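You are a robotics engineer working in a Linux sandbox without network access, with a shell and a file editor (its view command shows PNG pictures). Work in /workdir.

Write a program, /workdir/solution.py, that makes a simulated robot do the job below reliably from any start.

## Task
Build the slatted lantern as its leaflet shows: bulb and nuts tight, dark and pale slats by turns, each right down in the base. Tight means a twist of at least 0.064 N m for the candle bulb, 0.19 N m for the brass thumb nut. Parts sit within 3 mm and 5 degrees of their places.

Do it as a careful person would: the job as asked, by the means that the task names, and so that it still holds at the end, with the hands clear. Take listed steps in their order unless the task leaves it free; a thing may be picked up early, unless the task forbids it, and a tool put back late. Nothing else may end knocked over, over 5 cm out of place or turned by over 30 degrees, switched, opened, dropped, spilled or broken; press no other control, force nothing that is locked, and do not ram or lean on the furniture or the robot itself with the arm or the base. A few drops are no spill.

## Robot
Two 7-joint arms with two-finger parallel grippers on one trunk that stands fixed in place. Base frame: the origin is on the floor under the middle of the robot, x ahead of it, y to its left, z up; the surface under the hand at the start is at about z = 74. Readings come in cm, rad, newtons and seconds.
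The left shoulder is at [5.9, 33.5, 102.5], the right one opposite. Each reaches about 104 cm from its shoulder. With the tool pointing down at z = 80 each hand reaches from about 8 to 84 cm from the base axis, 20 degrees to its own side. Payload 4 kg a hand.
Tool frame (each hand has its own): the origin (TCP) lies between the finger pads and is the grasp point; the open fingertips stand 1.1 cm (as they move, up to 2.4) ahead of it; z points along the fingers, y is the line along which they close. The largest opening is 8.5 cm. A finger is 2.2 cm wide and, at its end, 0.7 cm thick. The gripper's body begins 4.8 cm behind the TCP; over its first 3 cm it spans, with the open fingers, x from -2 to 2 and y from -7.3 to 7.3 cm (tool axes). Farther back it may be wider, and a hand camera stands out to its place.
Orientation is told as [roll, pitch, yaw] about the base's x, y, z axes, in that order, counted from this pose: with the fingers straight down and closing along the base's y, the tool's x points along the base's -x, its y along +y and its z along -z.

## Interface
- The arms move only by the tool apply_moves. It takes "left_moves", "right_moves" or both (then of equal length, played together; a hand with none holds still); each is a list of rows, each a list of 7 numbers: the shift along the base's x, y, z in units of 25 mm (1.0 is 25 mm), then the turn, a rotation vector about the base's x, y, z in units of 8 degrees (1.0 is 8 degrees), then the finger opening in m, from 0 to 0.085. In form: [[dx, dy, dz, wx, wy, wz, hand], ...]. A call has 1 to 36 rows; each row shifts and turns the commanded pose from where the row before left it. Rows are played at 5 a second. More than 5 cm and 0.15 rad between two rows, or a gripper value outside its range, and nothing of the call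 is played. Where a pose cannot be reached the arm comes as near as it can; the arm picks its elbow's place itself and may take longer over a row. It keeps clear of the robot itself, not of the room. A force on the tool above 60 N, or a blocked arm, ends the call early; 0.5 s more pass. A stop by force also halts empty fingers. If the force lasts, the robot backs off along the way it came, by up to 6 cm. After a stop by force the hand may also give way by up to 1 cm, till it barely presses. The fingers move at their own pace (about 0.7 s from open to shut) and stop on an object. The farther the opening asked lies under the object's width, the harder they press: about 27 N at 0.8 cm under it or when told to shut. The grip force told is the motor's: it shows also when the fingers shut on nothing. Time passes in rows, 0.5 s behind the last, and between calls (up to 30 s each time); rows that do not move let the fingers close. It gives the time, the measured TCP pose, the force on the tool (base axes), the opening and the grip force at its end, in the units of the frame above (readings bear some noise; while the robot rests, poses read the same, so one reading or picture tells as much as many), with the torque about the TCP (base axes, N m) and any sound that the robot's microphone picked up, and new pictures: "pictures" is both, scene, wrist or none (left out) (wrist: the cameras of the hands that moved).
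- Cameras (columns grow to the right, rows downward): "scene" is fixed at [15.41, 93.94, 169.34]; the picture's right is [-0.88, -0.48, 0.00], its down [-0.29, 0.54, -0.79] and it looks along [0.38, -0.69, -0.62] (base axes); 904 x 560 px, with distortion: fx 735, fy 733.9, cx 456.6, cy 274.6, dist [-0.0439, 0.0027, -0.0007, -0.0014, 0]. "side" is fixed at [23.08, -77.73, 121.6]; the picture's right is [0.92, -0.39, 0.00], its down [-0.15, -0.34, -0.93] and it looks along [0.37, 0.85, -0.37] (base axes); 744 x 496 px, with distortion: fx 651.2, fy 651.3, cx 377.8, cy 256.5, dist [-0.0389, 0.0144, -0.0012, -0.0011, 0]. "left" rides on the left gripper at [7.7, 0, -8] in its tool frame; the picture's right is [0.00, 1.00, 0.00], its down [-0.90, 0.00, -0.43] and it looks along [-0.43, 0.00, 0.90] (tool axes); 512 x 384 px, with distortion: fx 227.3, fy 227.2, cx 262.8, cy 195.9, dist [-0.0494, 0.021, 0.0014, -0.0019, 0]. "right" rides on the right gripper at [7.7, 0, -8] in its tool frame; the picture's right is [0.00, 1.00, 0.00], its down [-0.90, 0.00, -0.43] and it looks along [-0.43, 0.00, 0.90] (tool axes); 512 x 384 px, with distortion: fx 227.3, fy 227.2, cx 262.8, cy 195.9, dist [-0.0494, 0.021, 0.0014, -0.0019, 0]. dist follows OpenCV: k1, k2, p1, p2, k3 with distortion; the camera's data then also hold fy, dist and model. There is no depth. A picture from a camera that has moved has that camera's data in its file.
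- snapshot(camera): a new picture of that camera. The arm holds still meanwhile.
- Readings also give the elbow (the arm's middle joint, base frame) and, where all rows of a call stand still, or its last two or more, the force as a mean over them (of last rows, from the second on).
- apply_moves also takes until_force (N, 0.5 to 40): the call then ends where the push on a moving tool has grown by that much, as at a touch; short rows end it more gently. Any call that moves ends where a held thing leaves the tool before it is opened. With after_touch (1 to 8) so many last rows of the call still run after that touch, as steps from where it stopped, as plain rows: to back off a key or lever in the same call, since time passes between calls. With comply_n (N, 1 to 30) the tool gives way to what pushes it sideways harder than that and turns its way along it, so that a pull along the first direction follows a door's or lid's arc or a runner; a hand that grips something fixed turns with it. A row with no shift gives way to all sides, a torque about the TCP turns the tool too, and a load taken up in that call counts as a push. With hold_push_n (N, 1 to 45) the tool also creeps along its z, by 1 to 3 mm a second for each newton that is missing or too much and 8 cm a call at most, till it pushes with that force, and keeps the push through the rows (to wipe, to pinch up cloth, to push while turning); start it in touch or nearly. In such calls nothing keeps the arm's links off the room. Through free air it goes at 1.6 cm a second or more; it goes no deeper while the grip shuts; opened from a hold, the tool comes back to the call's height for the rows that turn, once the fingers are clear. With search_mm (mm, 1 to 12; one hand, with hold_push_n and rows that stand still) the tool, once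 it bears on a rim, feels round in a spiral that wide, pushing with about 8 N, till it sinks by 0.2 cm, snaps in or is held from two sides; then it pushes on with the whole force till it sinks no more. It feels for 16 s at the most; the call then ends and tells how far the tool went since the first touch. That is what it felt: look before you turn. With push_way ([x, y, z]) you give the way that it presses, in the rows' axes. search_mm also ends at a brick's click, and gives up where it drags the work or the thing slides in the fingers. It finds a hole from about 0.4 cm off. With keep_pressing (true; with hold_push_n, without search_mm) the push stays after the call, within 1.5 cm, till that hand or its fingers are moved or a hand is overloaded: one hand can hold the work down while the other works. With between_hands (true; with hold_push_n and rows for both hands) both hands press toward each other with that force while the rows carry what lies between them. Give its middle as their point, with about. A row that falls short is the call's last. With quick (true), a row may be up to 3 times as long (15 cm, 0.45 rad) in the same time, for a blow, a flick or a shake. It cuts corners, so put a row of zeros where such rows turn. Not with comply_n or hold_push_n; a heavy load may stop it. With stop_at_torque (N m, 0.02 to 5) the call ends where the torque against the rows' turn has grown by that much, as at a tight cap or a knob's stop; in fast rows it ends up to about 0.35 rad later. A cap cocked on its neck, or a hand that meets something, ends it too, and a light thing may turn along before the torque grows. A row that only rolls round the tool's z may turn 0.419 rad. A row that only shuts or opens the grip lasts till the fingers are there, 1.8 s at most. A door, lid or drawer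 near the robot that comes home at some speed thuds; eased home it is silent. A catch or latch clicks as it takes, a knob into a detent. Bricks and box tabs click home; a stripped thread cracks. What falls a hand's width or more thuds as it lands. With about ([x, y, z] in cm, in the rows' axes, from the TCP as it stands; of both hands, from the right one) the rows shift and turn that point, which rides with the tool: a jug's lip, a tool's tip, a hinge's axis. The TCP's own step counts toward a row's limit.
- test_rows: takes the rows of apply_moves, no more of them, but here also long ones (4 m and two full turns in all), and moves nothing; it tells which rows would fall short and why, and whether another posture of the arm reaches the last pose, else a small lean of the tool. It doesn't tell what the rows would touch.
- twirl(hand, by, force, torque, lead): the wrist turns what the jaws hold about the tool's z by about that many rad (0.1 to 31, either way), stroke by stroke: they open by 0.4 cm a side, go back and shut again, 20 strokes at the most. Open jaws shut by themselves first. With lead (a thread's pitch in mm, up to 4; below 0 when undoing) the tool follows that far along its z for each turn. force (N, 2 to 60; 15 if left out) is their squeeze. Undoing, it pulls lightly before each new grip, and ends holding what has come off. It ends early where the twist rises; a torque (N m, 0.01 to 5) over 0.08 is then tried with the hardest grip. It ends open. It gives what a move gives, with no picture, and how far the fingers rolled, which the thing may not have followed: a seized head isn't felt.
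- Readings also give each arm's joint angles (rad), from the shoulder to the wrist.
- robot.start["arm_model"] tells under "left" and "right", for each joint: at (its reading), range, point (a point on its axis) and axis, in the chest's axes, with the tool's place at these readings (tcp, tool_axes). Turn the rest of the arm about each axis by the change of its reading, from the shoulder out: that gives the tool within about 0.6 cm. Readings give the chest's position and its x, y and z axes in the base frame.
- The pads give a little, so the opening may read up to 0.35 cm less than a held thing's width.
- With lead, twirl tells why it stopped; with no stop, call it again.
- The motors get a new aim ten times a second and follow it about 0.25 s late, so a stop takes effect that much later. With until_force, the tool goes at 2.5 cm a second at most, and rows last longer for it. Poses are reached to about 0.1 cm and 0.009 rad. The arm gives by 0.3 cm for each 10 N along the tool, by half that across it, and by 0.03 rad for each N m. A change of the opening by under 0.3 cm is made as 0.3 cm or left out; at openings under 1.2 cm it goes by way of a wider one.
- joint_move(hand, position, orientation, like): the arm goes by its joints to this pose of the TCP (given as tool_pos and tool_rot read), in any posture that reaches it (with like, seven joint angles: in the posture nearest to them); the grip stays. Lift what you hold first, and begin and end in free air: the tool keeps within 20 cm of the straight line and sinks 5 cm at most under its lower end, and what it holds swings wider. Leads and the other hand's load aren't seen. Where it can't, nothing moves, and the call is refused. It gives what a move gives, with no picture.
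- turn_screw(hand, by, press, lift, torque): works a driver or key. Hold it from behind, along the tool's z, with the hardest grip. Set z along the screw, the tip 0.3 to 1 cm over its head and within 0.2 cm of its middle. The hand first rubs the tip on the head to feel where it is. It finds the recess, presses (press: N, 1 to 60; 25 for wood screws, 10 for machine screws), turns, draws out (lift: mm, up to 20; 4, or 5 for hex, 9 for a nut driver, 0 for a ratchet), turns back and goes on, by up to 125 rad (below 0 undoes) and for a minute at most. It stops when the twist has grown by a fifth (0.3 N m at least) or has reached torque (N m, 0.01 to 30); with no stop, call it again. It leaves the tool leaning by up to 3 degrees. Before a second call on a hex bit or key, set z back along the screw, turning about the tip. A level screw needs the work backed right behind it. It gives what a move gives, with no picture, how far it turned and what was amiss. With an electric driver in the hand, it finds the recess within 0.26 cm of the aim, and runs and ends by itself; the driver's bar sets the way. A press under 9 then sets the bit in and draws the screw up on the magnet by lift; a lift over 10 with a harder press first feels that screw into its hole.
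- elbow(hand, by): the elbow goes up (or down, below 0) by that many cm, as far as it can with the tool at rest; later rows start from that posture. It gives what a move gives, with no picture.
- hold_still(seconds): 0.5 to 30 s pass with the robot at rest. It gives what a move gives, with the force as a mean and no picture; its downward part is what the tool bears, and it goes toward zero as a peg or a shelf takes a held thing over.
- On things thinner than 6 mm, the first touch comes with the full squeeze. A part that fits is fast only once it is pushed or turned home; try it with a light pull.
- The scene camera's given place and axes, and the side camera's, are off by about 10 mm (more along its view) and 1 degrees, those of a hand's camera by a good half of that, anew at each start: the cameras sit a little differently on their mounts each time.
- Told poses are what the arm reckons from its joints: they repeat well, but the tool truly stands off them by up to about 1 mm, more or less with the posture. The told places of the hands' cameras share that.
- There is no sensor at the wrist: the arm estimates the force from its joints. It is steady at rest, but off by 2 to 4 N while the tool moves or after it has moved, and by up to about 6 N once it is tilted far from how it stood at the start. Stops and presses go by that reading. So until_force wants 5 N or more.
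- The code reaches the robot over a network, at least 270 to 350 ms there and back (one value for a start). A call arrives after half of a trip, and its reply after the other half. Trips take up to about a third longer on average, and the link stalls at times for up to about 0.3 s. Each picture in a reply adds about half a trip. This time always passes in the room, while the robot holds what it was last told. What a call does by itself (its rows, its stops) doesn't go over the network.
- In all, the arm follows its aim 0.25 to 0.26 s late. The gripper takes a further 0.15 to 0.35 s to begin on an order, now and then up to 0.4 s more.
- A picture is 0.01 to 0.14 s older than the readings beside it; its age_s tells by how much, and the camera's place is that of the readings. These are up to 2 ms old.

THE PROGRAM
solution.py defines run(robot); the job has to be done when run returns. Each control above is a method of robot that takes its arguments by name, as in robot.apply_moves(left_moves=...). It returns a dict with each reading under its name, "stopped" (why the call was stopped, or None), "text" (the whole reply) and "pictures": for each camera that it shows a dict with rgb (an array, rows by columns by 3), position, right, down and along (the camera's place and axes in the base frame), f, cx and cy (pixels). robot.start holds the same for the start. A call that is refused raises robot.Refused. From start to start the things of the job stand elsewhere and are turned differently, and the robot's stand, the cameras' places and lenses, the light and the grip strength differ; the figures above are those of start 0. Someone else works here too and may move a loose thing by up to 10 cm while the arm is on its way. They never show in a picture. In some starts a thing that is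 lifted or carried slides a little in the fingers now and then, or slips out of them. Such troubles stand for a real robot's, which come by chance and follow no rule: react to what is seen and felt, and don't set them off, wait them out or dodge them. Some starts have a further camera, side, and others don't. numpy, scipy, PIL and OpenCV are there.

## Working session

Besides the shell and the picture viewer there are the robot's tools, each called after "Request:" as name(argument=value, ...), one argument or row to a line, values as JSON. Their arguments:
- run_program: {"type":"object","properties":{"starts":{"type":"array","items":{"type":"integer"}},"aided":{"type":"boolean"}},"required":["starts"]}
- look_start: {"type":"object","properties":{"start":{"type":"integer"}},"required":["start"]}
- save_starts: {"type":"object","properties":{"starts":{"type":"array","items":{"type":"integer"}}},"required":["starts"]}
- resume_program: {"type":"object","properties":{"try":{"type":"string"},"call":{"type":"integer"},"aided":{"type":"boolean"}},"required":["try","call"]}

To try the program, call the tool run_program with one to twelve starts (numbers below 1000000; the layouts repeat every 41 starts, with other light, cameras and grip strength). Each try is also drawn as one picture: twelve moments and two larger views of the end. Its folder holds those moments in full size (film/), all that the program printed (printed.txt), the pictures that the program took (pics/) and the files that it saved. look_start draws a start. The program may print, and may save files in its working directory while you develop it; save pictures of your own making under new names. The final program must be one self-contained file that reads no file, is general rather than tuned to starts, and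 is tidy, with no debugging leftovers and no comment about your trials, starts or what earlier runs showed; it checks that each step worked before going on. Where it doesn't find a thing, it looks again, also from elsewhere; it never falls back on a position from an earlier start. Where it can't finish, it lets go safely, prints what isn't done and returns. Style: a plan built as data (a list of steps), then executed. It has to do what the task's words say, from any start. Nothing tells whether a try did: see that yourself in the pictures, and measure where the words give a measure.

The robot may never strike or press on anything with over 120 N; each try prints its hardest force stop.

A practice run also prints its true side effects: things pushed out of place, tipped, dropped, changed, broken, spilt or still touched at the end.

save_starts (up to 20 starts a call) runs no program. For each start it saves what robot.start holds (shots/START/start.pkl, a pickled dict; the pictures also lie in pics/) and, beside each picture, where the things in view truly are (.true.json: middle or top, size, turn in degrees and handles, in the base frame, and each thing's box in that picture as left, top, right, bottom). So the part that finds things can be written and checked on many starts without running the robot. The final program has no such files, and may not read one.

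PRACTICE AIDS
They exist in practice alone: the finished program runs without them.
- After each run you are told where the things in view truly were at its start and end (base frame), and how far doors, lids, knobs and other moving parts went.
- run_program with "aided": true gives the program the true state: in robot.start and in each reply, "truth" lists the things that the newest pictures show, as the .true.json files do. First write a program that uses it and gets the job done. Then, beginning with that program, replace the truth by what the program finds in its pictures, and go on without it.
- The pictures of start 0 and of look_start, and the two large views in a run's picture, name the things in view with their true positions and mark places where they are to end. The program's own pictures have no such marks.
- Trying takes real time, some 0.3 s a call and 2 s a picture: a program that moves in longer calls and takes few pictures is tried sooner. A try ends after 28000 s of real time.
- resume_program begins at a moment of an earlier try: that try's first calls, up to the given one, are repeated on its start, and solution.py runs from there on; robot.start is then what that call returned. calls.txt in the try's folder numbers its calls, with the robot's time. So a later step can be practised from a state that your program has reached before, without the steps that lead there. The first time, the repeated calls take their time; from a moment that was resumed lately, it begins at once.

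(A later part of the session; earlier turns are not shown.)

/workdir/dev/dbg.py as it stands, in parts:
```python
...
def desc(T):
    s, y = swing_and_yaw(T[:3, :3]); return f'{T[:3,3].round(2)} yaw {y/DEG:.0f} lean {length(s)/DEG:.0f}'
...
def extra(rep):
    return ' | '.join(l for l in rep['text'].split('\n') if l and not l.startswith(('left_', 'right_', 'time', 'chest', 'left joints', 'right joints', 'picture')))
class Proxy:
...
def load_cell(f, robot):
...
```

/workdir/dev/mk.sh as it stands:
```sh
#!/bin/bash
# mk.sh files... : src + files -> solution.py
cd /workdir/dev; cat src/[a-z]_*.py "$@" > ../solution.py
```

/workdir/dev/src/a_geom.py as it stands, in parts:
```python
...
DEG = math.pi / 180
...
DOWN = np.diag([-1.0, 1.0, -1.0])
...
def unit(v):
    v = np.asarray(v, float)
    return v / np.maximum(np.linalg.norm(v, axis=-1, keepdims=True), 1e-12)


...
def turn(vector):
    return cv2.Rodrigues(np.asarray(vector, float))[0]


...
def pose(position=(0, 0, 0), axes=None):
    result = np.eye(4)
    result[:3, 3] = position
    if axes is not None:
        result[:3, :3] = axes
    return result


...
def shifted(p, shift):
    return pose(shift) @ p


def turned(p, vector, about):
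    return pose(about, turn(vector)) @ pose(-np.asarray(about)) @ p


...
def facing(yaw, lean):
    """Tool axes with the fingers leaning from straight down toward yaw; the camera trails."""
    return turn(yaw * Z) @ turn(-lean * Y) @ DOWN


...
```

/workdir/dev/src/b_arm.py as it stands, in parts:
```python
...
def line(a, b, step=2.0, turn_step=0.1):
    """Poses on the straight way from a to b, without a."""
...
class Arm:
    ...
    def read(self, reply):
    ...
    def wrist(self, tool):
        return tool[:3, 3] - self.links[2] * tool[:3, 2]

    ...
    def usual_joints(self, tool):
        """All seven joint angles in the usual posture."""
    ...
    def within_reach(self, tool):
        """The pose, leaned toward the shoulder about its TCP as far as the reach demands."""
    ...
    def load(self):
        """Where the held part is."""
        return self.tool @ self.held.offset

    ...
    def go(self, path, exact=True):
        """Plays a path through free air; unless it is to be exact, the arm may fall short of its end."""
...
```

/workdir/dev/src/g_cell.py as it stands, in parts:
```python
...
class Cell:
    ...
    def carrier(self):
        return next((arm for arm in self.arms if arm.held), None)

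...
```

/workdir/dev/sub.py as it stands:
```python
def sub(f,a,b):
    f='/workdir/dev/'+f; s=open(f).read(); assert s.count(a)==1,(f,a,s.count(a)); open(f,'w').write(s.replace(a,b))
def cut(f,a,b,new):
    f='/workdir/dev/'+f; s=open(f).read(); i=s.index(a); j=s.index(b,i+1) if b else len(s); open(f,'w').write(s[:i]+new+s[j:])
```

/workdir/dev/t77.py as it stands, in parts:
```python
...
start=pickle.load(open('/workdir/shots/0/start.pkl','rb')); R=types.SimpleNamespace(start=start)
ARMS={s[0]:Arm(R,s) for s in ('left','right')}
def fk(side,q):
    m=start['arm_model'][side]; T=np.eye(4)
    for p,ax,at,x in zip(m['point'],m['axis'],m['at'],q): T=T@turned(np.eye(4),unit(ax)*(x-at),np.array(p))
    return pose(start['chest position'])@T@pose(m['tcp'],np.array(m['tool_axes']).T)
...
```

Request:
resume_program(
  try="031_start163",
  call=737,
)

```text
start 163: the program ran to its end; ended at 2234 s after 74 calls; force stops 0; side effects: none; picture: runs/033_start163/film.png
truly, at the start (base frame, cm): brass collar middle [51.7, 32.1, 75.9], turned 173.0 degrees; opal shade middle [67.2, 20.1, 80.7], turned 145.0 degrees; top frame middle [72.5, 33.0, 76.9], turned -90.0 degrees; corner sleeve middle [58.5, 40.0, 81.7], turned -90.0 degrees; corner sleeve middle [58.5, 34.5, 81.7], turned -90.0 degrees; corner sleeve middle [58.5, 29.0, 81.7], turned -90.0 degrees; corner sleeve middle [58.5, 23.5, 81.7], turned -90.0 degrees; dark slat middle [56.0, -21.3, 84.4], turned 0.0 degrees; pale slat middle [65.0, -26.3, 84.4], turned 0.0 degrees; dark slat middle [56.0, -31.3, 84.4], turned 0.0 degrees; pale slat middle [56.0, -26.3, 84.4], turned 0.0 degrees; dark slat middle [65.0, -36.3, 84.4], turned 0.0 degrees; pale slat middle [65.0, -21.3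, 84.4], turned 0.0 degrees; dark slat middle [65.0, -31.3, 84.4], turned 0.0 degrees; pale slat middle [56.0, -36.3, 84.4], turned 0.0 degrees; candle bulb middle [65.7, -14.3, 77.0], turned 71.0 degrees
truly, at the end (base frame, cm): brass collar middle [67.0, 1.1, 78.3], turned 143.0 degrees; opal shade middle [67.1, 1.1, 83.4], turned 130.0 degrees; top frame middle [67.1, 1.1, 91.1], turned -91.0 degrees; corner sleeve middle [61.1, -4.6, 84.1], turned -110.0 degrees; corner sleeve middle [61.4, 7.0, 84.1], turned -102.0 degrees; corner sleeve middle [72.8, -4.8, 84.1], turned -126.0 degrees; corner sleeve middle [72.9, 6.7, 84.1], turned -96.0 degrees; dark slat middle [69.0, 6.8, 85.0], turned -1.0 degrees; pale slat middle [65.0, -26.1, 84.4], turned 0.0 degrees; dark slat middle [65.0, -4.7, 85.0], turned -1.0 degrees; pale slat middle [56.0, -26.1, 84.4], turned 0.0 degrees; dark slat middle [61.3, 3.1, 85.0], turned 89.0 degrees; pale slat middle [72.9, 2.8, 85.0], turned 89.0 degrees; dark slat middle [72.8, -1.0, 85.0], turned 89.0 degrees; pale slat middle [56.0, -36.1, 84.4], turned 0.0 degrees; candle bulb middle [67.0, 1.1, 83.0], turned 115.0 degrees
at: [72.82  2.99 76.17] ax [ 0.1 -0.8] tilt 0.8 hd 89.4 moved [ 0.02  0.09 -0.01] 0.9deg merit 0.36 agr 0.66 seen 0.58 cpu 0.4 | top frame off [0.05 0.01 0.  ] -0.2

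738 t=2068.9 apply_moves r 29  [ 63.54 -20.56 113.31] yaw 2 lean 67 f [3.5, -5.1, -0.2] tq [0.81, 0.11, 0.62] op 0.48 sq 30.2 q [1.16 0.19 0.87 2.07 2.22 0.28 0.69] 
739 t=2074.5 apply_moves r 23  [ 68.17  -9.55 113.26] yaw -134 lean 48 f [2.3, -1.2, 0.6] tq [0.24, 0.17, 0.2] op 0.48 sq 30.5 q [ 0.88  0.6   1.25  1.46  1.77 -1.19 -1.78] 
740 t=2077.6 apply_moves r 23  [ 70.16  -4.63 113.17] yaw 165 lean 52 f [2.3, -1.6, -0.3] tq [0.32, 0.17, 0.31] op 0.48 sq 30.1 q [ 0.58  0.76  1.05  1.13  1.6  -1.52 -3.06] right hand out of reach, approached as far as the arm can: row 11 
741 t=2078.6 apply_moves l 1  [ 45.05  43.99 104.98] yaw 30 lean 0 f [0.5, -1.8, 0.3] tq [0.32, 0.38, -0.05] op 8.51 sq 0.0 q [-0.93  0.38 -0.94  1.55  0.3   1.38  2.59] 
742 t=2079.7 apply_moves r 1  [ 70.18  -4.64 113.36] yaw 165 lean 52 f [2.2, -2.7, -0.4] tq [0.44, 0.21, 0.27] op 0.48 sq 30.9 q [ 0.58  0.76  1.05  1.13  1.6  -1.52 -3.07] right hand out of reach, approached as far as the arm can: row 1 (r
743 t=2080.8 apply_moves l 1  [ 44.97  44.01 102.91] yaw 30 lean 0 f [-0.8, -0.6, 0.3] tq [0.12, 0.27, 0.1] op 8.51 sq 0.0 q [-0.93  0.39 -0.93  1.6   0.32  1.32  2.58] 
744 t=2085.3 apply_moves r 18  [ 91.24 -29.68 126.86] yaw 127 lean 80 f [5.6, -2.7, 0.8] tq [0.62, 0.17, 0.08] op 0.48 sq 30.2 q [ 0.64  0.83  1.27  1.14  1.44 -0.43 -3.06] 
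746 t=2086.9 apply_moves r 19  [ 91.1  -29.47 126.69] yaw 127 lean 79 f [5.2, -3.7, 1.8] tq [0.78, 0.23, 0.37] op 0.48 sq 30.3 q [ 0.59  0.76  1.06  1.14  1.58 -0.31 -3.06] right hand out of reach, approached as far as the arm can: row 1 (r
747 t=2087.9 apply_moves l 1  [ 45.    44.06 104.94] yaw 30 lean 0 f [-0.3, -1.4, 0.0] tq [0.15, 0.22, 0.0] op 8.51 sq 0.1 q [-0.95  0.38 -0.96  1.55  0.31  1.38  2.58] 
748 t=2088.9 apply_moves r 1  [ 91.1  -29.46 126.98] yaw 127 lean 79 f [5.0, -3.9, 2.1] tq [0.8, 0.28, 0.3] op 0.48 sq 30.2 q [ 0.59  0.76  1.07  1.13  1.6  -0.32 -3.08] right hand out of reach, approached as far as the arm can: row 1 (row 
749 t=2089.9 apply_moves l 1  [ 44.98  43.91 102.94] yaw 30 lean 0 f [0.8, -0.8, -0.3] tq [0.06, 0.45, 0.18] op 8.51 sq 0.1 q [-0.94  0.4  -0.95  1.59  0.33  1.32  2.57] 
750 t=2091.0 apply_moves r 1  [ 91.09 -30.02 127.38] yaw 126 lean 80 f [4.5, -3.3, 2.0] tq [0.78, 0.36, 0.38] op 0.48 sq 29.8 q [ 0.58  0.75  1.06  1.13  1.57 -0.3  -3.05]
```

```bash
cd /workdir/dev; cut -c1-200 /workdir/runs/033_start163/log.txt; cut -c1-420 /workdir/runs/033_start163/moves.txt | head -50; grep -n "joint_move" /workdir/runs/033_start163/calls.txt | cut -c1-500
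```

```text
joints [1.16 0.19 0.87 2.07 2.22 0.28 0.69] [ 63.54 -20.56 113.31] yaw 2 lean 67
STEP 22 call 738 t=2068.9 real 14: pale slat into the far side
pale slat into the far side: the right arm stopped: the arm fell short
  RECOVER 740 False
pale slat into the far side: the right arm stopped: the arm fell short
  RECOVER 746 True
    sight 753 r pale slat: [ 65.36 -21.09  95.18] ax [-1.2 -0.3] tilt 1.2 hd 0.9 moved [ 0.36  0.11 -0.06] 1.2deg merit 0.73 agr 0.73 seen 0.79 cpu 0.2
    watch 755 [ 65.26 -11.43  92.67] yaw -90 lean 35 cpu 0.3
    sight 758 lr pale slat: [ 65.03 -21.29  79.59] ax [-0.8 -0.2] tilt 0.9 hd 0.4 moved [-0.41  0.03 -0.06] 1.1deg merit 0.82 agr 0.82 seen 1.05 cpu 0.5 | top frame off [0.   0.   0.01] -0.0
    steer 758 x0 miss [ 0.03  0.04 -0.11] ax [-0.05 -0.07] tool [ 63.35 -21.49  97.52] yaw -0 lean 68
    lower 759 short -0.18 miss [0.04 0.08] f [ 4.1 -4.8  4.5] op 0.51 
    sight 761 lr pale slat: [ 64.72 -21.28  75.46] ax [ 0.3 -0.1] tilt 0.3 hd 0.3 moved [-0.37 -0.04 -0.07] 1.4deg merit 0.79 agr 0.79 seen 0.82 cpu 0.4 | top frame off [-0.  0.  0.] 0.0
    survey cpu 5 lantern [66.97  1.11 77.67] ax [0. 0.] tilt 0.0 hd -1.1
      pale slat [ 65.   -21.32  75.57] ax [0.1 0. ] tilt 0.1 hd 0.1 0.70
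      pale slat [ 64.99 -26.29  75.49] ax [0.2 1.6] tilt 1.6 hd 1.2 0.56
      pale slat [ 55.94 -25.93  75.58] ax [ 0.8 -0.6] tilt 1.0 hd -0.1 0.53
      pale slat [ 56.15 -36.21  75.64] ax [-1.4  0.3] tilt 1.4 hd 0.1 0.48
      bulb holder [ 61.51 -13.4   75.34] ax [0.  0.3] tilt 0.3 hd 0.3 0.83
    pick 788 right [ 63.67 -21.31  93.56] yaw 0 lean 63 held [-1.35  0.   17.99] yaw 0 lean 63 open 2.3 cost 2.46
    sight 790 r pale slat: [ 64.98 -21.32  75.57] ax [0.  0.1] tilt 0.1 hd 0.2 moved [-0.02  0.   -0.  ] 0.2deg merit 0.72 agr 0.73 seen 0.58 cpu 0.1
    sight 798 r pale slat: [72.72  2.57 95.11] ax [0.1 1.5] tilt 1.5 hd 88.7 moved [-0.   -0.42 -0.07] 1.4deg merit 0.65 agr 0.65 seen 0.84 cpu 0.2
    watch 799 [ 61.83   5.57 105.58] yaw -15 lean 20 cpu 0.2
    sight 802 lr pale slat: [72.91  2.86 92.36] ax [-0.   0.2] tilt 0.2 hd 86.5 moved [0.07 0.43 0.09] 2.4deg merit 0.78 agr 0.78 seen 1.60 cpu 0.5 | top frame off [0.06 0.   0.  ] -0.3
    steer 803 x1 miss [ 0.02 -0.01 -0.01] ax [-0.28  0.34] tool [ 72.78   1.57 110.28] yaw 89 lean 63
    lower 805 short 0.12 miss [ 0.19 -0.08] f [ 0.4 -3.1  5.9] op 0.48 
    sight 807 lr pale slat: [73.03  2.8  76.29] ax [-0.2  0.3] tilt 0.4 hd 88.8 moved [ 0.03 -0.02 -0.01] 0.2deg merit 0.24 agr 0.61 seen 0.32 cpu 0.5 | top frame off [ 0.07 -0.   -0.  ] -0.2
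    sight 811 lr pale slat: [72.82  2.99 76.17] ax [ 0.1 -0.8] tilt 0.8 hd 89.4 moved [ 0.02  0.09 -0.01] 0.9deg merit 0.36 agr 0.66 seen 0.58 cpu 0.4 | top frame off [0.05 0.01 0.  ] -0.2
738 t=2068.9 apply_moves r 29  [ 63.54 -20.56 113.31] yaw 2 lean 67 f [3.5, -5.1, -0.2] tq [0.81, 0.11, 0.62] op 0.48 sq 30.2 q [1.16 0.19 0.87 2.07 2.22 0.28 0.69] 
739 t=2074.5 apply_moves r 23  [ 68.17  -9.55 113.26] yaw -134 lean 48 f [2.3, -1.2, 0.6] tq [0.24, 0.17, 0.2] op 0.48 sq 30.5 q [ 0.88  0.6   1.25  1.46  1.77 -1.19 -1.78] 
740 t=2077.6 apply_moves r 23  [ 70.16  -4.63 113.17] yaw 165 lean 52 f [2.3, -1.6, -0.3] tq [0.32, 0.17, 0.31] op 0.48 sq 30.1 q [ 0.58  0.76  1.05  1.13  1.6  -1.52 -3.06] right hand out of reach, approached as far as the arm can: row 11 (row 11: joint 7 at its end (1 is at the shoulder); short by 0.4 cm and 0.087 rad)
741 t=2078.6 apply_moves l 1  [ 45.05  43.99 104.98] yaw 30 lean 0 f [0.5, -1.8, 0.3] tq [0.32, 0.38, -0.05] op 8.51 sq 0.0 q [-0.93  0.38 -0.94  1.55  0.3   1.38  2.59] 
742 t=2079.7 apply_moves r 1  [ 70.18  -4.64 113.36] yaw 165 lean 52 f [2.2, -2.7, -0.4] tq [0.44, 0.21, 0.27] op 0.48 sq 30.9 q [ 0.58  0.76  1.05  1.13  1.6  -1.52 -3.07] right hand out of reach, approached as far as the arm can: row 1 (row 1: joint 7 at its end (1 is at the shoulder); short by 1.9 cm and 0.0 rad)
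743 t=2080.8 apply_moves l 1  [ 44.97  44.01 102.91] yaw 30 lean 0 f [-0.8, -0.6, 0.3] tq [0.12, 0.27, 0.1] op 8.51 sq 0.0 q [-0.93  0.39 -0.93  1.6   0.32  1.32  2.58] 
744 t=2085.3 apply_moves r 18  [ 91.24 -29.68 126.86] yaw 127 lean 80 f [5.6, -2.7, 0.8] tq [0.62, 0.17, 0.08] op 0.48 sq 30.2 q [ 0.64  0.83  1.27  1.14  1.44 -0.43 -3.06] 
746 t=2086.9 apply_moves r 19  [ 91.1  -29.47 126.69] yaw 127 lean 79 f [5.2, -3.7, 1.8] tq [0.78, 0.23, 0.37] op 0.48 sq 30.3 q [ 0.59  0.76  1.06  1.14  1.58 -0.31 -3.06] right hand out of reach, approached as far as the arm can: row 1 (row 1: joint 7 at its end (1 is at the shoulder); short by 1.8 cm and 0.105 rad)
747 t=2087.9 apply_moves l 1  [ 45.    44.06 104.94] yaw 30 lean 0 f [-0.3, -1.4, 0.0] tq [0.15, 0.22, 0.0] op 8.51 sq 0.1 q [-0.95  0.38 -0.96  1.55  0.31  1.38  2.58] 
748 t=2088.9 apply_moves r 1  [ 91.1  -29.46 126.98] yaw 127 lean 79 f [5.0, -3.9, 2.1] tq [0.8, 0.28, 0.3] op 0.48 sq 30.2 q [ 0.59  0.76  1.07  1.13  1.6  -0.32 -3.08] right hand out of reach, approached as far as the arm can: row 1 (row 1: joint 7 at its end (1 is at the shoulder); short by 1.8 cm and 0.0 rad)
749 t=2089.9 apply_moves l 1  [ 44.98  43.91 102.94] yaw 30 lean 0 f [0.8, -0.8, -0.3] tq [0.06, 0.45, 0.18] op 8.51 sq 0.1 q [-0.94  0.4  -0.95  1.59  0.33  1.32  2.57] 
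750 t=2091.0 apply_moves r 1  [ 91.09 -30.02 127.38] yaw 126 lean 80 f [4.5, -3.3, 2.0] tq [0.78, 0.36, 0.38] op 0.48 sq 29.8 q [ 0.58  0.75  1.06  1.13  1.57 -0.3  -3.05] 
752 t=2098.6 apply_moves r 31  [ 63.48 -21.28 113.08] yaw -0 lean 67 f [5.9, -4.4, 0.7] tq [0.9, 0.43, 0.67] op 0.48 sq 30.5 q [ 1.3   1.18  2.14  2.1   1.21 -1.17  1.09] 
753 snap right 1
754 t=2104.1 apply_moves l 19  [ 56.03  13.94 100.11] yaw 160 lean 19 f [-1.8, -0.7, -0.5] tq [-0.05, 0.12, 0.17] op 8.51 sq 0.1 q [-0.07  0.57 -0.42  1.33 -0.1   1.2   0.09] 
755 t=2108.7 apply_moves l 18  [ 65.26 -11.43  92.67] yaw -90 lean 35 f [-2.2, -0.4, -0.3] tq [0.11, 0.22, 0.2] op 8.51 sq 0.0 q [ 0.39  0.97 -0.08  0.88 -0.56  1.09 -1.78] 
756 t=2111.4 apply_moves r 9  [ 63.35 -21.49  97.52] yaw -0 lean 68 f [3.9, -3.8, 1.4] tq [0.76, 0.26, 0.65] op 0.48 sq 30.4 q [ 1.24  1.5   1.86  2.33  0.73 -1.22  1.24] 
757 snap left 2
758 snap right 3
759 t=2118.1 apply_moves r 22 {'until_force': 8} [ 63.34 -21.43  93.45] yaw -0 lean 68 f [4.1, -4.8, 4.5] tq [0.79, 0.36, 0.71] op 0.51 sq 30.3 q [ 1.24  1.59  1.76  2.35  0.6  -1.22  1.24] 
760 snap left 4
761 snap right 5
762 t=2121.4 apply_moves r 1  [ 63.4  -21.41  93.35] yaw -0 lean 68 f [4.0, -3.2, 1.4] tq [0.74, 0.26, 0.49] op 1.41 sq 0.0 q [ 1.24  1.6   1.76  2.35  0.59 -1.21  1.24] 
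763 t=2123.1 apply_moves r 4  [ 63.37 -21.42 100.67] yaw 0 lean 68 f [3.6, -4.6, 2.0] tq [0.71, 0.49, 0.4] op 1.41 sq 0.0 q [ 1.25  1.42  1.92  2.3   0.83 -1.21  1.23] 
764 t=2127.4 apply_moves r 16  [ 55.39 -44.57 117.87] yaw -38 lean 90 f [6.5, -4.9, 1.8] tq [0.64, -0.05, -0.39] op 1.41 sq 0.1 q [ 1.2   1.44  2.15  2.22  1.33 -0.47  0.85] 
765 t=2138.3 joint_move r 0 {'hand': 'right', 'position': [55.39, -44.57, 117.87], 'orientation': [-1.525, -1.393, 0.684], 'like': [-0.43293505759063516, 0.4984092687726988, -1.1153193598641136, 2.186655712863359, 1.9447970444588552, 1.824536809601199, 0.9683102288662333]} [ 55.41 -44.51 117.86] yaw -38 lean 90 f [5.9, -4.0, 1.2] tq [0.61, -0.29, -0.47] op 1.41 sq 0.2 q [-0.38  0.49 -1.02  2.17  1.95  1.77  0.95] 
766 t=2143.1 apply_moves l 19  [ 60.8   14.79 102.99] yaw 142 lean 28 f [-1.5, -1.8, 0.7] tq [0.17, 0.21, 0.0] op 8.51 sq 0.1 q [-0.21  0.68 -0.55  1.16 -0.15  1.28  0.48] 
767 t=2147.7 apply_moves l 19  [ 55.94  44.11 108.83] yaw -0 lean 20 f [-1.7, -1.7, 0.5] tq [0.11, -0.06, 0.12] op 8.51 sq 0.1 q [-0.84  0.8  -1.16  0.96  0.38  1.72  3.07] 
768 t=2152.6 apply_moves r 20  [ 56.05 -23.92 109.11] yaw 25 lean 8 f [1.6, -2.2, -1.8] tq [0.39, 0.18, -0.12] op 8.51 sq 0.0 q [-0.26  0.9  -1.43  0.87  0.86  2.    2.88] 
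769 snap left 6
770 snap right 7
771 t=2156.8 apply_moves l 12  [ 65.94  30.08 106.83] yaw 75 lean 19 f [-0.6, -0.3, 0.7] tq [-0.13, 0.17, 0.05] op 8.51 sq 0.0 q [-0.45  0.63 -0.77  1.13  0.27  1.24  1.63] 
771 t=2156.8 apply_moves r 12  [ 59.99  -1.95 108.08] yaw -30 lean 16 f [-1.0, -2.3, 0.6] tq [0.52, 0.04, 0.0] op 8.51 sq 0.1 q [ 0.04  0.81 -1.23  0.98  0.84  1.49  1.66] 
772 snap left 8
773 snap right 9
774 t=2160.8 apply_moves l 11  [ 62.98  37.97 108.08] yaw 150 lean 20 f [-0.8, -0.4, 1.7] tq [0.14, 0.4, 0.15] op 8.51 sq 0.1 q [-0.4   0.41 -0.45  1.33  0.19  1.08  0.48] 
774 t=2160.8 apply_moves r 11  [ 66.05  -6.11 106.95] yaw -100 lean 32 f [0.6, -2.4, 0.9] tq [0.51, 0.3, 0.07] op 8.51 sq 0.1 q [-0.26  0.77 -1.16  1.22  0.62  1.    0.64] 
775 snap left 10
776 snap right 11
777 t=2165.4 apply_moves l 14  [ 62.97  15.   108.03] yaw 180 lean 25 f [-0.5, -1.2, 0.3] tq [0.06, 0.33, 0.35] op 8.51 sq 0.1 q [ 0.21  0.42 -0.29  1.32  0.35  1.04 -0.56] 
777 t=2165.4 apply_moves r 14  [ 62.99 -14.91 108.09] yaw 180 lean 25 f [2.3, -2.2, -2.8] tq [0.54, 0.37, 0.11] op 8.51 sq 0.1 q [-0.02  0.48 -0.67  1.32  0.58  1.09 -0.72] 
778 snap left 12
779 snap right 13
780 t=2170.0 apply_moves l 14  [ 66.06   6.02 107.07] yaw 100 lean 32 f [-1.6, 0.8, 0.5] tq [-0.03, 0.37, -0.05] op 8.51 sq 0.1 q [-0.14  0.64 -0.81  1.22  0.27  0.93  0.84] 
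780 t=2170.0 apply_moves r 14  [ 62.94 -37.99 107.95] yaw -150 lean 20 f [2.0, -3.0, -1.4] tq [0.7, 0.32, 0.0] op 8.51 sq 0.1 q [-0.62  0.5  -0.86  1.32  0.46  1.14  0.29] 
781 snap left 14
782 snap right 15
783 t=2174.1 apply_moves l 11  [ 59.98   1.93 107.96] yaw 30 lean 15 f [-0.9, 0.1, 0.5] tq [-0.1, 0.35, -0.15] op 8.51 sq 0.1 q [ 0.11  0.72 -0.93  0.98  0.59  1.4   1.78] 
783 t=2174.1 apply_moves r 11  [ 66.05 -29.93 106.95] yaw -75 lean 19 f [0.8, -1.7, 0.1] tq [0.39, 0.05, 0.08] op 8.51 sq 0.1 q [-0.57  0.77 -1.19  1.12  0.62  1.33  1.42] 
784 snap left 16
763:763 2138.3 s joint_move
```

```bash
cd /workdir/dev; cat t78.py; sed -n '/^725 /,/^734 /p' /workdir/runs/031_start163/moves.txt | cut -c1-220; sed -n '/^788 /,/^800 /p' /workdir/runs/033_start163/moves.txt | cut -c1-220; python - <<'EOF'
import pickle,numpy as np
s=pickle.load(open('/workdir/shots/0/start.pkl','rb')); print(np.array(s['arm_model']['right']['range']))
EOF
```

```text
exec(open('/workdir/dev/t77.py').read().split("if __name__")[0])
D=pickle.load(open('cache/q.pkl','rb')); out=[]
for d in D:
    a=ARMS[d[2]]; u=np.array(a.usual_joints(d[4])); q=d[3]
    out.append((*gap_between(fk(a.side,u),d[4]),abs(q[4]-u[4]) if q[5]>0 else 0,q[1]<0 and abs(q[0])>math.pi/2,abs(u[0]),abs(u[2])))
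    if out[-1][2]>1.7 or out[-1][3]: print(d[0],d[1],d[2],desc(d[4]),q,u)
print(np.percentile(np.array(out,float),[50,99,100],axis=0))
725 snap right 206
726 t=2030.9 apply_moves r 22  [62.4  -8.68 98.99] yaw -137 lean 35 f [1.2, -2.0, 0.9] tq [0.53, 0.36, -0.01] op 2.27 sq 0.1 q [ 0.35  0.42 -0.1   1.71  0.2   0.41  0.16] 
727 t=2036.3 apply_moves r 22  [ 63.58 -20.71 100.36] yaw 2 lean 67 f [3.5, -5.2, 3.4] tq [0.85, 0.81, 0.58] op 2.27 sq 0.0 q [ 1.33  1.12  1.65  2.27  0.73 -0.87  1.59] 
728 snap right 207
729 t=2038.2 apply_moves r 1  [ 63.62 -20.57 100.33] yaw 2 lean 67 f [4.4, -5.3, 3.6] tq [0.87, 0.75, 0.48] op 2.27 sq 0.0 q [ 1.33  1.12  1.65  2.27  0.73 -0.85  1.57] 
730 t=2042.0 apply_moves r 7 {'until_force': 12} [ 63.58 -20.57  93.39] yaw 1 lean 67 f [2.7, -2.9, 2.0] tq [0.73, 0.32, 0.42] op 2.27 sq 0.0 q [ 1.29  1.31  1.52  2.31  0.51 -0.95  1.59] 
731 t=2043.8 apply_moves r 1  [ 63.61 -20.7   93.43] yaw 1 lean 67 f [2.3, -5.0, 1.5] tq [0.66, 0.19, 0.19] op 0.48 sq 30.1 q [ 1.28  1.31  1.52  2.31  0.51 -0.95  1.59] 
732 t=2047.0 apply_moves r 11  [ 63.6  -20.52 113.16] yaw 2 lean 67 f [3.9, -3.7, 0.3] tq [0.75, 0.23, 0.38] op 0.48 sq 30.0 q [ 1.51  0.77  1.8   2.08  1.23 -0.56  1.37] 
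733 t=2052.8 apply_moves r 23  [ 68.24  -9.5  113.18] yaw -135 lean 47 f [1.0, -1.9, 1.2] tq [0.29, 0.28, 0.16] op 0.48 sq 30.5 q [ 0.9   0.64  1.33  1.44  1.73 -1.25 -1.8 ] 
734 t=2056.0 apply_moves r 23  [ 70.23  -4.59 113.13] yaw 165 lean 52 f [-0.3, -2.8, -0.3] tq [0.41, 0.09, 0.01] op 0.48 sq 30.1 q [ 0.59  0.78  1.11  1.12  1.55 -1.56 -3.06] right hand out of reach, approached as far as
788 snap right 19
789 t=2187.5 apply_moves r 9  [ 63.68 -21.43  99.73] yaw 0 lean 63 f [3.6, -1.7, 3.2] tq [0.58, 0.63, 0.1] op 2.27 sq 0.0 q [-0.44  0.78 -1.22  2.18  2.26  1.16  1.03] 
790 snap right 20
791 t=2189.8 apply_moves r 1  [ 63.69 -21.25  99.55] yaw -0 lean 63 f [4.1, -4.4, 0.9] tq [0.89, 0.31, 0.47] op 2.27 sq 0.1 q [-0.43  0.79 -1.21  2.19  2.27  1.17  1.01] 
792 t=2193.0 apply_moves r 6 {'until_force': 12} [ 63.68 -21.2   93.44] yaw -0 lean 63 f [5.7, -3.1, 1.1] tq [0.71, 0.41, 0.51] op 2.27 sq 0.0 q [-0.35  0.95 -1.1   2.24  2.44  1.31  0.9 ] 
793 t=2194.1 apply_moves r 1  [ 63.73 -21.35  93.58] yaw -0 lean 63 f [5.4, -2.7, 0.9] tq [0.67, 0.43, 0.25] op 2.27 sq 0.0 q [-0.35  0.94 -1.1   2.24  2.43  1.3   0.91] 
794 t=2195.7 apply_moves r 1  [ 63.65 -21.31  93.6 ] yaw 0 lean 63 f [3.3, -4.9, 1.6] tq [0.78, 0.48, 0.5] op 0.51 sq 30.2 q [-0.36  0.94 -1.1   2.24  2.44  1.3   0.91] 
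795 t=2198.7 apply_moves r 11  [ 63.69 -21.28 113.33] yaw 0 lean 63 f [3.1, -4.6, -1.8] tq [0.81, -0.07, 0.44] op 0.48 sq 30.1 q [-0.66  0.49 -1.43  1.97  1.83  0.88  1.4 ] 
796 t=2204.2 apply_moves r 23  [ 68.24  -9.51 113.33] yaw -138 lean 45 f [1.6, -3.5, 0.2] tq [0.7, 0.22, 0.36] op 0.48 sq 30.0 q [-0.5   0.84 -1.5   1.32  0.87  0.91 -0.12] 
797 t=2209.6 apply_moves r 22  [ 72.7    1.68 113.21] yaw 89 lean 63 f [0.6, -1.8, 1.4] tq [0.1, -0.09, 0.2] op 0.48 sq 29.9 q [-0.1   1.16 -1.24  0.5   0.08  1.33 -1.96] 
798 snap right 21
799 t=2212.2 apply_moves l 5  [ 61.83   5.57 105.58] yaw -15 lean 20 f [-0.8, -1.0, 1.1] tq [0.24, 0.34, 0.07] op 8.51 sq 0.0 q [ 0.01  0.72 -1.05  1.16  0.84  1.31  2.44] 
800 t=2213.6 apply_moves r 3  [ 72.78   1.54 110.37] yaw 89 lean 63 f [1.4, -3.9, 0.5] tq [0.44, 0.17, 0.34] op 0.48 sq 29.7 q [-0.14  1.17 -1.24  0.61  0.07  1.24 -1.93] 
[[-3.05433  3.05433]
 [-2.19911  2.19911]
 [-3.05433  3.05433]
 [ 0.03491  2.53073]
 [-3.05433  3.05433]
 [-2.04204  2.04204]
 [-3.05433  3.05433]]
```

```bash
cd /workdir/dev; export OMP_NUM_THREADS=1; sed -n 1,40p t77.py; cat > t80.py <<'EOF'
exec(open('/workdir/dev/t77.py').read().split("if __name__")[0])
D=pickle.load(open('cache/q.pkl','rb')); out=[]
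def swivel(a,q,tool):
    up=turn(-q[0]*Z)@turn(q[1]*Y)@Z*(1,a.sign,1); along=unit(a.wrist(tool)-a.shoulder); o=unit(np.cross(Z,along))
    return math.atan2(up@o*a.sign,up@np.cross(along,o))
for d in D:
    a=ARMS[d[2]]; q=d[3]; s=swivel(a,q,d[4]); out.append(s)
    if s<-0.1 or q[5]<0: print(d[0],d[1],d[2],desc(d[4]),q,'swivel %.2f'%s)
print(len(out),np.percentile(out,[0,.1,1,10,50,90,99,100]))
a=ARMS['right']
for q in ([1.16,0.19,0.87,2.07,2.22,0.28,0.69],[-0.66,0.49,-1.43,1.97,1.83,0.88,1.4]): print(swivel(a,q,fk('right',np.array(q))))
EOF
python t80.py | cut -c1-170 | awk 'NR<70'; python t80.py | tail -3
```

```text
exec(open('/workdir/dev/off.py').read())
import re,types
start=pickle.load(open('/workdir/shots/0/start.pkl','rb')); R=types.SimpleNamespace(start=start)
ARMS={s[0]:Arm(R,s) for s in ('left','right')}
def fk(side,q):
    m=start['arm_model'][side]; T=np.eye(4)
    for p,ax,at,x in zip(m['point'],m['axis'],m['at'],q): T=T@turned(np.eye(4),unit(ax)*(x-at),np.array(p))
    return pose(start['chest position'])@T@pose(m['tcp'],np.array(m['tool_axes']).T)
def model(arm,tool):
    flip=np.array([1.0,arm.sign,1.0]); e=arm.elbow_for(tool); fore=unit(arm.wrist(tool)-e)*flip
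    hinge=unit(np.cross((e-arm.shoulder)*flip,fore)); z=tool[:3,2]*flip
    return (math.atan2(hinge@z,np.cross(hinge,fore)@z),*arm.wrist_joints(tool))
def data():
    D=[]
    for f in sorted(glob.glob('/workdir/runs/0[23]*/moves.txt')):
        last={}
        for l in open(f):
            m=re.search(r' q \[([^]]*)\]',l)
            if not m: continue
            q=np.array(m.group(1).split(),float); w=l.split()
            if w[3] in last and np.abs(last[w[3]]-q).max()<0.1: continue
            last[w[3]]=q; a=ARMS[w[3]]; T=fk(a.side,q)
            D.append((f.split('/')[3],int(w[0]),w[3],q,T))
    return D
if __name__=='__main__':
    D=data(); pickle.dump(D,open('cache/q.pkl','wb')); print(len(D))
    for s in 'lr':
        a=ARMS[s]; print(model(a,a.tool),a.joints,gap_between(fk(a.side,a.joints),a.tool))
    M=np.array([model(ARMS[d[2]],d[4]) for d in D]); Q=np.array([d[3] for d in D])
    for sg in 1,-1:
        e=wrap(sg*M[:,0]+M[:,2]-Q[:,4]-Q[:,6]); print(sg,'twist err',np.percentile(e,[0,1,10,50,90,99,100]))
    for lo in np.arange(0,3.2,0.25):
        k=(np.abs(M[:,0])>=lo)&(np.abs(M[:,0])<lo+.25); 
        if k.any(): print('%.2f'%lo,k.sum(),'neg',(Q[k,5]<0).sum(),'bend',np.percentile(M[k,1],[0,50,100]),'|q5|',np.percentile(np.abs(Q[k,4]),[0,50,100]))
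    for d,m in zip(D,M):
        if abs(m[0])>1.5 or d[3][5]<0: print(d[0],d[1],d[2],desc(d[4]),d[3],m,round(ARMS[d[2]].strain(d[4]),2))
020_start121 299 r [ 52.8 -49.3 110. ] yaw -0 lean 20 [-0.41  0.57  0.23  0.97 -0.41  1.81 -2.59] swivel -0.13
020_start121 387 r [72.4 -2.5 95. ] yaw 135 lean 25 [ 0.74  1.16  0.86  0.38 -0.37  1.56 -1.21] swivel -0.75
020_start121 389 r [72.4 -2.8 94.7] yaw 135 lean 25 [ 0.76  1.19  1.08  0.38 -0.58  1.59 -1.16] swivel -0.95
020_start121 391 r [72.4 -2.4 94.6] yaw 135 lean 25 [ 0.76  1.2   1.1   0.36 -0.6   1.6  -1.17] swivel -0.97
020_start121 393 r [72.5 -3.1 94.9] yaw 134 lean 25 [ 0.76  1.19  1.09  0.38 -0.58  1.59 -1.17] swivel -0.96
020_start121 395 r [72.4 -2.6 94.7] yaw 135 lean 25 [ 0.77  1.19  1.08  0.39 -0.57  1.58 -1.16] swivel -0.95
020_start121 397 r [72.2 -2.7 94.6] yaw 135 lean 25 [ 0.76  1.19  1.06  0.38 -0.56  1.59 -1.17] swivel -0.93
020_start121 399 r [72.2 -2.7 94.6] yaw 135 lean 25 [ 0.76  1.19  1.06  0.38 -0.56  1.59 -1.17] swivel -0.93
020_start121 401 r [72.2 -2.7 94.6] yaw 135 lean 25 [ 0.76  1.19  1.06  0.38 -0.56  1.59 -1.17] swivel -0.93
020_start121 403 r [72.3 -3.1 94.4] yaw 135 lean 25 [ 0.76  1.2   1.12  0.38 -0.62  1.6  -1.16] swivel -0.99
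020_start121 405 r [72.1 -2.6 94.2] yaw 135 lean 25 [ 0.76  1.2   1.08  0.37 -0.58  1.6  -1.18] swivel -0.95
020_start121 407 r [72.3 -2.6 94.6] yaw 136 lean 25 [ 0.77  1.19  1.07  0.39 -0.56  1.58 -1.16] swivel -0.94
020_start121 409 r [72.2 -3.2 94.5] yaw 164 lean 25 [ 0.85  0.95  0.79  0.94 -0.39  1.07 -0.58] swivel -0.63
020_start121 410 r [72.3 -2.4 95. ] yaw 150 lean 25 [ 0.87  1.07  1.    0.73 -0.52  1.3  -0.83] swivel -0.85
020_start121 411 r [72.4 -2.6 94.7] yaw 135 lean 25 [ 0.77  1.19  1.08  0.39 -0.57  1.58 -1.16] swivel -0.95
020_start121 413 r [72.4 -3.7 94.3] yaw 165 lean 25 [ 0.84  0.95  0.78  0.94 -0.38  1.07 -0.57] swivel -0.62
020_start121 414 r [72.3 -3.2 94.9] yaw 150 lean 25 [ 0.86  1.07  1.    0.73 -0.52  1.31 -0.83] swivel -0.85
020_start121 415 r [72.3 -2.8 94.8] yaw 135 lean 25 [ 0.76  1.18  1.03  0.39 -0.53  1.58 -1.17] swivel -0.91
020_start121 417 r [72.1 -2.9 95. ] yaw 165 lean 25 [ 0.85  0.94  0.78  0.94 -0.38  1.07 -0.58] swivel -0.62
020_start121 418 r [72.2 -2.3 94.9] yaw 151 lean 25 [ 0.87  1.07  0.99  0.73 -0.51  1.3  -0.83] swivel -0.84
020_start121 419 r [72.3 -2.4 94.9] yaw 135 lean 25 [ 0.76  1.18  1.02  0.38 -0.52  1.58 -1.18] swivel -0.90
020_start121 421 r [72.3 -3.4 94.5] yaw 164 lean 25 [ 0.85  0.95  0.79  0.94 -0.38  1.07 -0.58] swivel -0.63
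020_start121 422 r [72.1 -3.  94.7] yaw 150 lean 25 [ 0.87  1.07  0.99  0.74 -0.5   1.3  -0.84] swivel -0.84
020_start121 423 r [72.3 -2.9 94.3] yaw 135 lean 25 [ 0.77  1.2   1.12  0.39 -0.61  1.59 -1.16] swivel -0.99
020_start121 425 r [72.2 -3.3 94.4] yaw 165 lean 25 [ 0.84  0.95  0.77  0.93 -0.37  1.08 -0.58] swivel -0.61
020_start121 426 r [72.2 -2.5 94.5] yaw 150 lean 25 [ 0.87  1.07  0.98  0.74 -0.5   1.29 -0.84] swivel -0.83
020_start121 427 r [72.7 -2.8 94.5] yaw 136 lean 25 [ 0.77  1.2   1.13  0.39 -0.62  1.58 -1.14] swivel -1.00
020_start121 429 r [72.  -3.1 94.2] yaw 165 lean 25 [ 0.84  0.95  0.76  0.93 -0.36  1.08 -0.58] swivel -0.60
020_start121 430 r [72.2 -2.5 94.5] yaw 151 lean 25 [ 0.87  1.07  0.98  0.74 -0.5   1.29 -0.83] swivel -0.83
020_start121 431 r [72.  -2.5 94.9] yaw 135 lean 25 [ 0.78  1.19  1.13  0.4  -0.62  1.59 -1.16] swivel -1.00
020_start121 474 r [ 72.4 -14.4  94.1] yaw 135 lean 15 [ 0.69  1.07  1.1   0.76 -0.71  1.46 -0.81] swivel -0.93
020_start121 476 r [ 72.3 -14.2  94.3] yaw 136 lean 15 [ 0.69  1.07  1.1   0.75 -0.71  1.47 -0.81] swivel -0.93
020_start121 478 r [ 72.7 -14.7  94.8] yaw 135 lean 15 [ 0.68  1.06  1.09  0.75 -0.7   1.46 -0.81] swivel -0.92
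020_start121 480 r [ 72.4 -14.7  94.8] yaw 135 lean 15 [ 0.68  1.06  1.09  0.75 -0.7   1.47 -0.81] swivel -0.92
020_start121 482 r [ 72.4 -14.7  94.8] yaw 135 lean 15 [ 0.68  1.06  1.09  0.75 -0.7   1.47 -0.82] swivel -0.92
020_start121 484 r [ 72.7 -14.7  94.8] yaw 135 lean 15 [ 0.68  1.06  1.09  0.75 -0.7   1.46 -0.81] swivel -0.92
020_start121 486 r [ 72.5 -14.4  94.8] yaw 135 lean 15 [ 0.68  1.06  1.08  0.74 -0.69  1.47 -0.82] swivel -0.91
020_start121 488 r [ 72.6 -14.6  94.7] yaw 135 lean 15 [ 0.68  1.06  1.08  0.75 -0.69  1.46 -0.83] swivel -0.91
020_start121 490 r [ 72.5 -14.5  94.5] yaw 135 lean 15 [ 0.68  1.06  1.07  0.75 -0.68  1.46 -0.82] swivel -0.90
020_start121 492 r [ 72.3 -14.5  94.3] yaw 135 lean 15 [ 0.68  1.06  1.06  0.75 -0.67  1.46 -0.83] swivel -0.89
020_start121 494 r [ 72.5 -14.2  94.6] yaw 135 lean 15 [ 0.68  1.06  1.06  0.74 -0.67  1.46 -0.83] swivel -0.89
020_start121 496 r [ 72.7 -14.3  94.7] yaw 135 lean 16 [ 0.68  1.06  1.07  0.74 -0.68  1.46 -0.83] swivel -0.90
020_start121 498 r [ 72.4 -14.8  94.5] yaw 165 lean 15 [ 0.59  0.88  0.65  0.96 -0.4   1.18 -0.35] swivel -0.50
020_start121 499 r [ 72.6 -14.3  94.8] yaw 150 lean 15 [ 0.66  0.96  0.86  0.87 -0.53  1.3  -0.58] swivel -0.69
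020_start121 500 r [ 72.6 -15.1  95. ] yaw 134 lean 15 [ 0.67  1.05  1.06  0.75 -0.67  1.46 -0.83] swivel -0.89
020_start121 502 r [ 72.5 -15.   94.4] yaw 165 lean 15 [ 0.58  0.88  0.64  0.96 -0.4   1.18 -0.35] swivel -0.49
020_start121 503 r [ 72.3 -14.6  94.5] yaw 150 lean 15 [ 0.65  0.96  0.85  0.87 -0.53  1.31 -0.58] swivel -0.68
020_start121 504 r [ 72.5 -14.4  94.8] yaw 135 lean 15 [ 0.67  1.05  1.04  0.74 -0.66  1.46 -0.83] swivel -0.87
020_start121 506 r [ 72.4 -14.6  95.1] yaw 165 lean 16 [ 0.59  0.87  0.64  0.96 -0.39  1.18 -0.36] swivel -0.49
020_start121 507 r [ 72.2 -14.3  94.7] yaw 150 lean 15 [ 0.66  0.96  0.86  0.87 -0.53  1.31 -0.58] swivel -0.69
020_start121 508 r [ 72.5 -14.4  94.8] yaw 135 lean 15 [ 0.67  1.05  1.04  0.74 -0.66  1.46 -0.83] swivel -0.87
020_start121 510 r [ 72.3 -14.3  94.4] yaw 165 lean 15 [ 0.59  0.88  0.64  0.96 -0.4   1.18 -0.35] swivel -0.49
020_start121 511 r [ 72.6 -14.9  94.6] yaw 150 lean 15 [ 0.65  0.96  0.85  0.87 -0.52  1.3  -0.58] swivel -0.68
020_start121 512 r [ 72.5 -14.7  94.9] yaw 135 lean 15 [ 0.67  1.05  1.04  0.74 -0.65  1.46 -0.83] swivel -0.87
020_start121 514 r [ 72.4 -14.6  95.1] yaw 166 lean 16 [ 0.59  0.87  0.64  0.96 -0.39  1.18 -0.35] swivel -0.49
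020_start121 515 r [ 72.1 -14.1  94.3] yaw 150 lean 15 [ 0.66  0.96  0.85  0.88 -0.53  1.3  -0.58] swivel -0.68
020_start121 516 r [ 72.6 -14.6  94.6] yaw 136 lean 15 [ 0.67  1.05  1.04  0.75 -0.66  1.45 -0.82] swivel -0.87
020_start121 566 l [61.3 -2.9 94.6] yaw -75 lean 0 [ 0.74  0.99  0.59  0.65 -0.48  1.59 -2.23] swivel -0.48
020_start121 568 l [61.5 -2.9 94.6] yaw -75 lean 0 [ 0.75  1.    0.64  0.64 -0.52  1.6  -2.22] swivel -0.53
020_start121 570 l [61.4 -3.2 94.5] yaw -75 lean 0 [ 0.79  1.02  0.79  0.65 -0.65  1.62 -2.17] swivel -0.66
020_start121 572 l [61.6 -3.2 94.6] yaw -75 lean 0 [ 0.79  1.02  0.8   0.65 -0.66  1.62 -2.17] swivel -0.67
020_start121 574 l [61.5 -3.1 94.8] yaw -75 lean 0 [ 0.74  0.99  0.59  0.64 -0.48  1.59 -2.23] swivel -0.48
020_start121 578 l [61.2 -3.2 94.6] yaw -75 lean 0 [ 0.74  0.99  0.59  0.65 -0.49  1.59 -2.23] swivel -0.48
020_start121 582 l [61.4 -3.2 94.6] yaw -75 lean 0 [ 0.75  1.    0.64  0.64 -0.53  1.6  -2.22] swivel -0.53
020_start121 583 l [61.  -3.4 94.3] yaw -83 lean 0 [ 0.75  1.    0.61  0.64 -0.5   1.6  -2.1 ] swivel -0.50
020_start121 585 l [61.5 -3.1 94.8] yaw -90 lean 0 [ 0.74  0.99  0.59  0.64 -0.48  1.59 -1.97] swivel -0.48
020_start121 587 l [61.1 -3.5 94.7] yaw -98 lean 0 [ 0.74  0.99  0.57  0.64 -0.47  1.59 -1.85] swivel -0.47
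020_start121 589 l [61.2 -3.1 94.5] yaw -105 lean 0 [ 0.73  0.99  0.55  0.64 -0.45  1.59 -1.73] swivel -0.45
020_start121 620 r [ 61.  -14.5  94.8] yaw 60 lean 0 [ 0.58  0.75  0.54  1.14 -0.37  1.34 -2.17] swivel -0.37
031_start163 776 r [ 63.4 -21.3 101. ] yaw 0 lean 69 [ 1.3   1.03  1.57  2.31  0.61 -0.88  1.73] swivel -1.11
031_start163 779 r [ 45.4 -44.  103.1] yaw -30 lean 1 [ 0.65  0.61  1.55  1.64  2.52 -1.5   0.42] swivel -0.81
13250 [-1.3  -1.03 -0.97 -0.75  0.39  0.98  1.18  1.6 ]Traceback (most recent call last):
  File "/workdir/dev/t80.py", line 10, in <module>
    a=ARMS['right']
      ~~~~^^^^^^^^^
KeyError: 'right'
Traceback (most recent call last):
  File "/workdir/dev/t80.py", line 10, in <module>
    a=ARMS['right']
      ~~~~^^^^^^^^^
KeyError: 'right'
```

```bash
cd /workdir/dev; cat > x_flip2.py <<'EOF'

def run(robot):
    p = Proxy(robot, 737)
    cell = load_cell('/workdir/runs/031_start163/sight_763.pkl', p)['cell']
    for a in cell.arms: a.read(robot.start); a.aim = a.tool.copy()
    arm = cell.carrier()
    def jm(tool, name):
        try:
            t = p.t; rot = Rotation.from_matrix(tool[:3, :3] @ DOWN).as_euler('xyz')
            arm.read(p.joint_move(hand='right', position=tool[:3, 3].tolist(), orientation=rot.tolist(), like=arm.usual_joints(tool))); arm.aim = arm.tool.copy()
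            print(name, 'moved', round(p.t - t), np.array(arm.usual_joints(tool)), arm.joints, arm.opening); return arm.joints[5] > 0
        except robot.Refused as e: print(name, 'refused', np.array(arm.usual_joints(tool)), str(e)[:200])
    park = pose((45, -44, 115), facing(-30 * DEG, 0))
    print(arm.joints)
    if jm(park, 'park direct'): return
    joints, wrist = arm.joints, arm.wrist(arm.tool)
    straightening = unit(np.cross(arm.tool[:3, 2], wrist - arm.elbow)) * max(abs(joints[5]) - 0.3, 0)
    tool = turned(arm.tool, straightening, wrist)
    arm.go(line(arm.tool, arm.within_reach(tool)), exact=False); print(arm.joints, desc(arm.tool))
    jm(arm.tool, 'same') or jm(park, 'park') or jm(arm.tool @ pose(axes=turn(math.pi * Z)), 'rolled pi') or jm(arm.tool @ pose(axes=turn(math.pi / 2 * Z)), 'rolled +') or jm(arm.tool @ pose(axes=turn(-math.pi / 2 * Z)), 'rolled -')
EOF
./mk.sh dbg.py x_flip2.py
```

```text
(no output)
```

Request:
resume_program(
  try="031_start163",
  call=737,
)

```text
start 163: the program ran to its end; ended at 2069 s after 7 calls; force stops 0; side effects: ln slat5 is still touched; picture: runs/034_start163/film.png
truly, at the start (base frame, cm): brass collar middle [51.7, 32.1, 75.9], turned 173.0 degrees; opal shade middle [67.2, 20.1, 80.7], turned 145.0 degrees; top frame middle [72.5, 33.0, 76.9], turned -90.0 degrees; corner sleeve middle [58.5, 40.0, 81.7], turned -90.0 degrees; corner sleeve middle [58.5, 34.5, 81.7], turned -90.0 degrees; corner sleeve middle [58.5, 29.0, 81.7], turned -90.0 degrees; corner sleeve middle [58.5, 23.5, 81.7], turned -90.0 degrees; dark slat middle [56.0, -21.3, 84.4], turned 0.0 degrees; pale slat middle [65.0, -26.3, 84.4], turned 0.0 degrees; dark slat middle [56.0, -31.3, 84.4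], turned 0.0 degrees; pale slat middle [56.0, -26.3, 84.4], turned 0.0 degrees; dark slat middle [65.0, -36.3, 84.4], turned 0.0 degrees; pale slat middle [65.0, -21.3, 84.4], turned 0.0 degrees; dark slat middle [65.0, -31.3, 84.4], turned 0.0 degrees; pale slat middle [56.0, -36.3, 84.4], turned 0.0 degrees; candle bulb middle [65.7, -14.3, 77.0], turned 71.0 degrees
truly, at the end (base frame, cm): brass collar middle [67.0, 1.1, 78.3], turned 142.0 degrees; opal shade middle [67.1, 1.1, 83.4], turned 130.0 degrees; top frame middle [67.1, 1.1, 91.1], turned -91.0 degrees; corner sleeve middle [61.1, -4.6, 84.1], turned -110.0 degrees; corner sleeve middle [61.4, 7.0, 84.1], turned -102.0 degrees; corner sleeve middle [72.7, -4.8, 84.1], turned -126.0 degrees; corner sleeve middle [72.9, 6.7, 84.1], turned -96.0 degrees; dark slat middle [69.0, 6.8, 85.0], turned -1.0 degrees; pale slat middle [65.0, -26.1, 84.4], turned 0.0 degrees; dark slat middle [65.0, -4.7, 85.0], turned -1.0 degrees; pale slat middle [56.0, -26.1, 84.4], turned 0.0 degrees; dark slat middle [61.3, 3.0, 85.0], turned 89.0 degrees; pale slat middle [96.6, -35.9, 131.4], turned 13.0 degrees; dark slat middle [72.8, -1.0, 85.0], turned 89.0 degrees; pale slat middle [56.0, -36.1, 84.4], turned 0.0 degrees; brass thumb nut middle [72.7, -4.9, 92.3], turned 166.0 degrees
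[ 0.58  0.76  1.05  1.12  1.6  -1.53 -3.06]
park direct refused [-1.    0.37 -1.14  1.27  0.34  1.7   2.55] it found no way there; nothing moved
[ 0.63  0.83  1.25  1.12  1.46 -0.41 -3.07] [ 91.48 -29.71 127.2 ] yaw 127 lean 80
same refused [-0.22  0.7  -0.71  1.08  1.77  0.49 -2.24] it found no way there; nothing moved
park refused [-1.    0.37 -1.14  1.27  0.34  1.7   2.55] it found no way there; nothing moved
rolled pi refused [-0.22  0.7  -0.71  1.08  1.78  0.49  0.9 ] it found no way there; nothing moved
rolled + refused [-0.22  0.7  -0.71  1.08  1.78  0.49  2.47] it found no way there; nothing moved
rolled - refused [-0.22  0.7  -0.71  1.08  1.78  0.49 -0.67] it found no way there; nothing moved
```

```bash
cd /workdir/dev; python - <<'EOF'
from sub import *
sub('x_flip2.py',"    if jm(park, 'park direct'): return\n","""    arm.read(p.elbow(hand='right', by=30)); arm.aim = arm.tool.copy(); print('elbow', arm.joints, desc(arm.tool), extra(arm.reply))
""")
sub('x_flip2.py',"    jm(arm.tool, 'same') or","""    if jm(arm.tool, 'same'): return
    arm.read(p.elbow(hand='right', by=30)); arm.aim = arm.tool.copy(); print('elbow', arm.joints, desc(arm.tool), extra(arm.reply))
    jm(arm.tool, 'same') or jm(shifted(arm.tool, -10 * Z), 'lower') or""")
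EOF
./mk.sh dbg.py x_flip2.py
```

```text
(no output)
```

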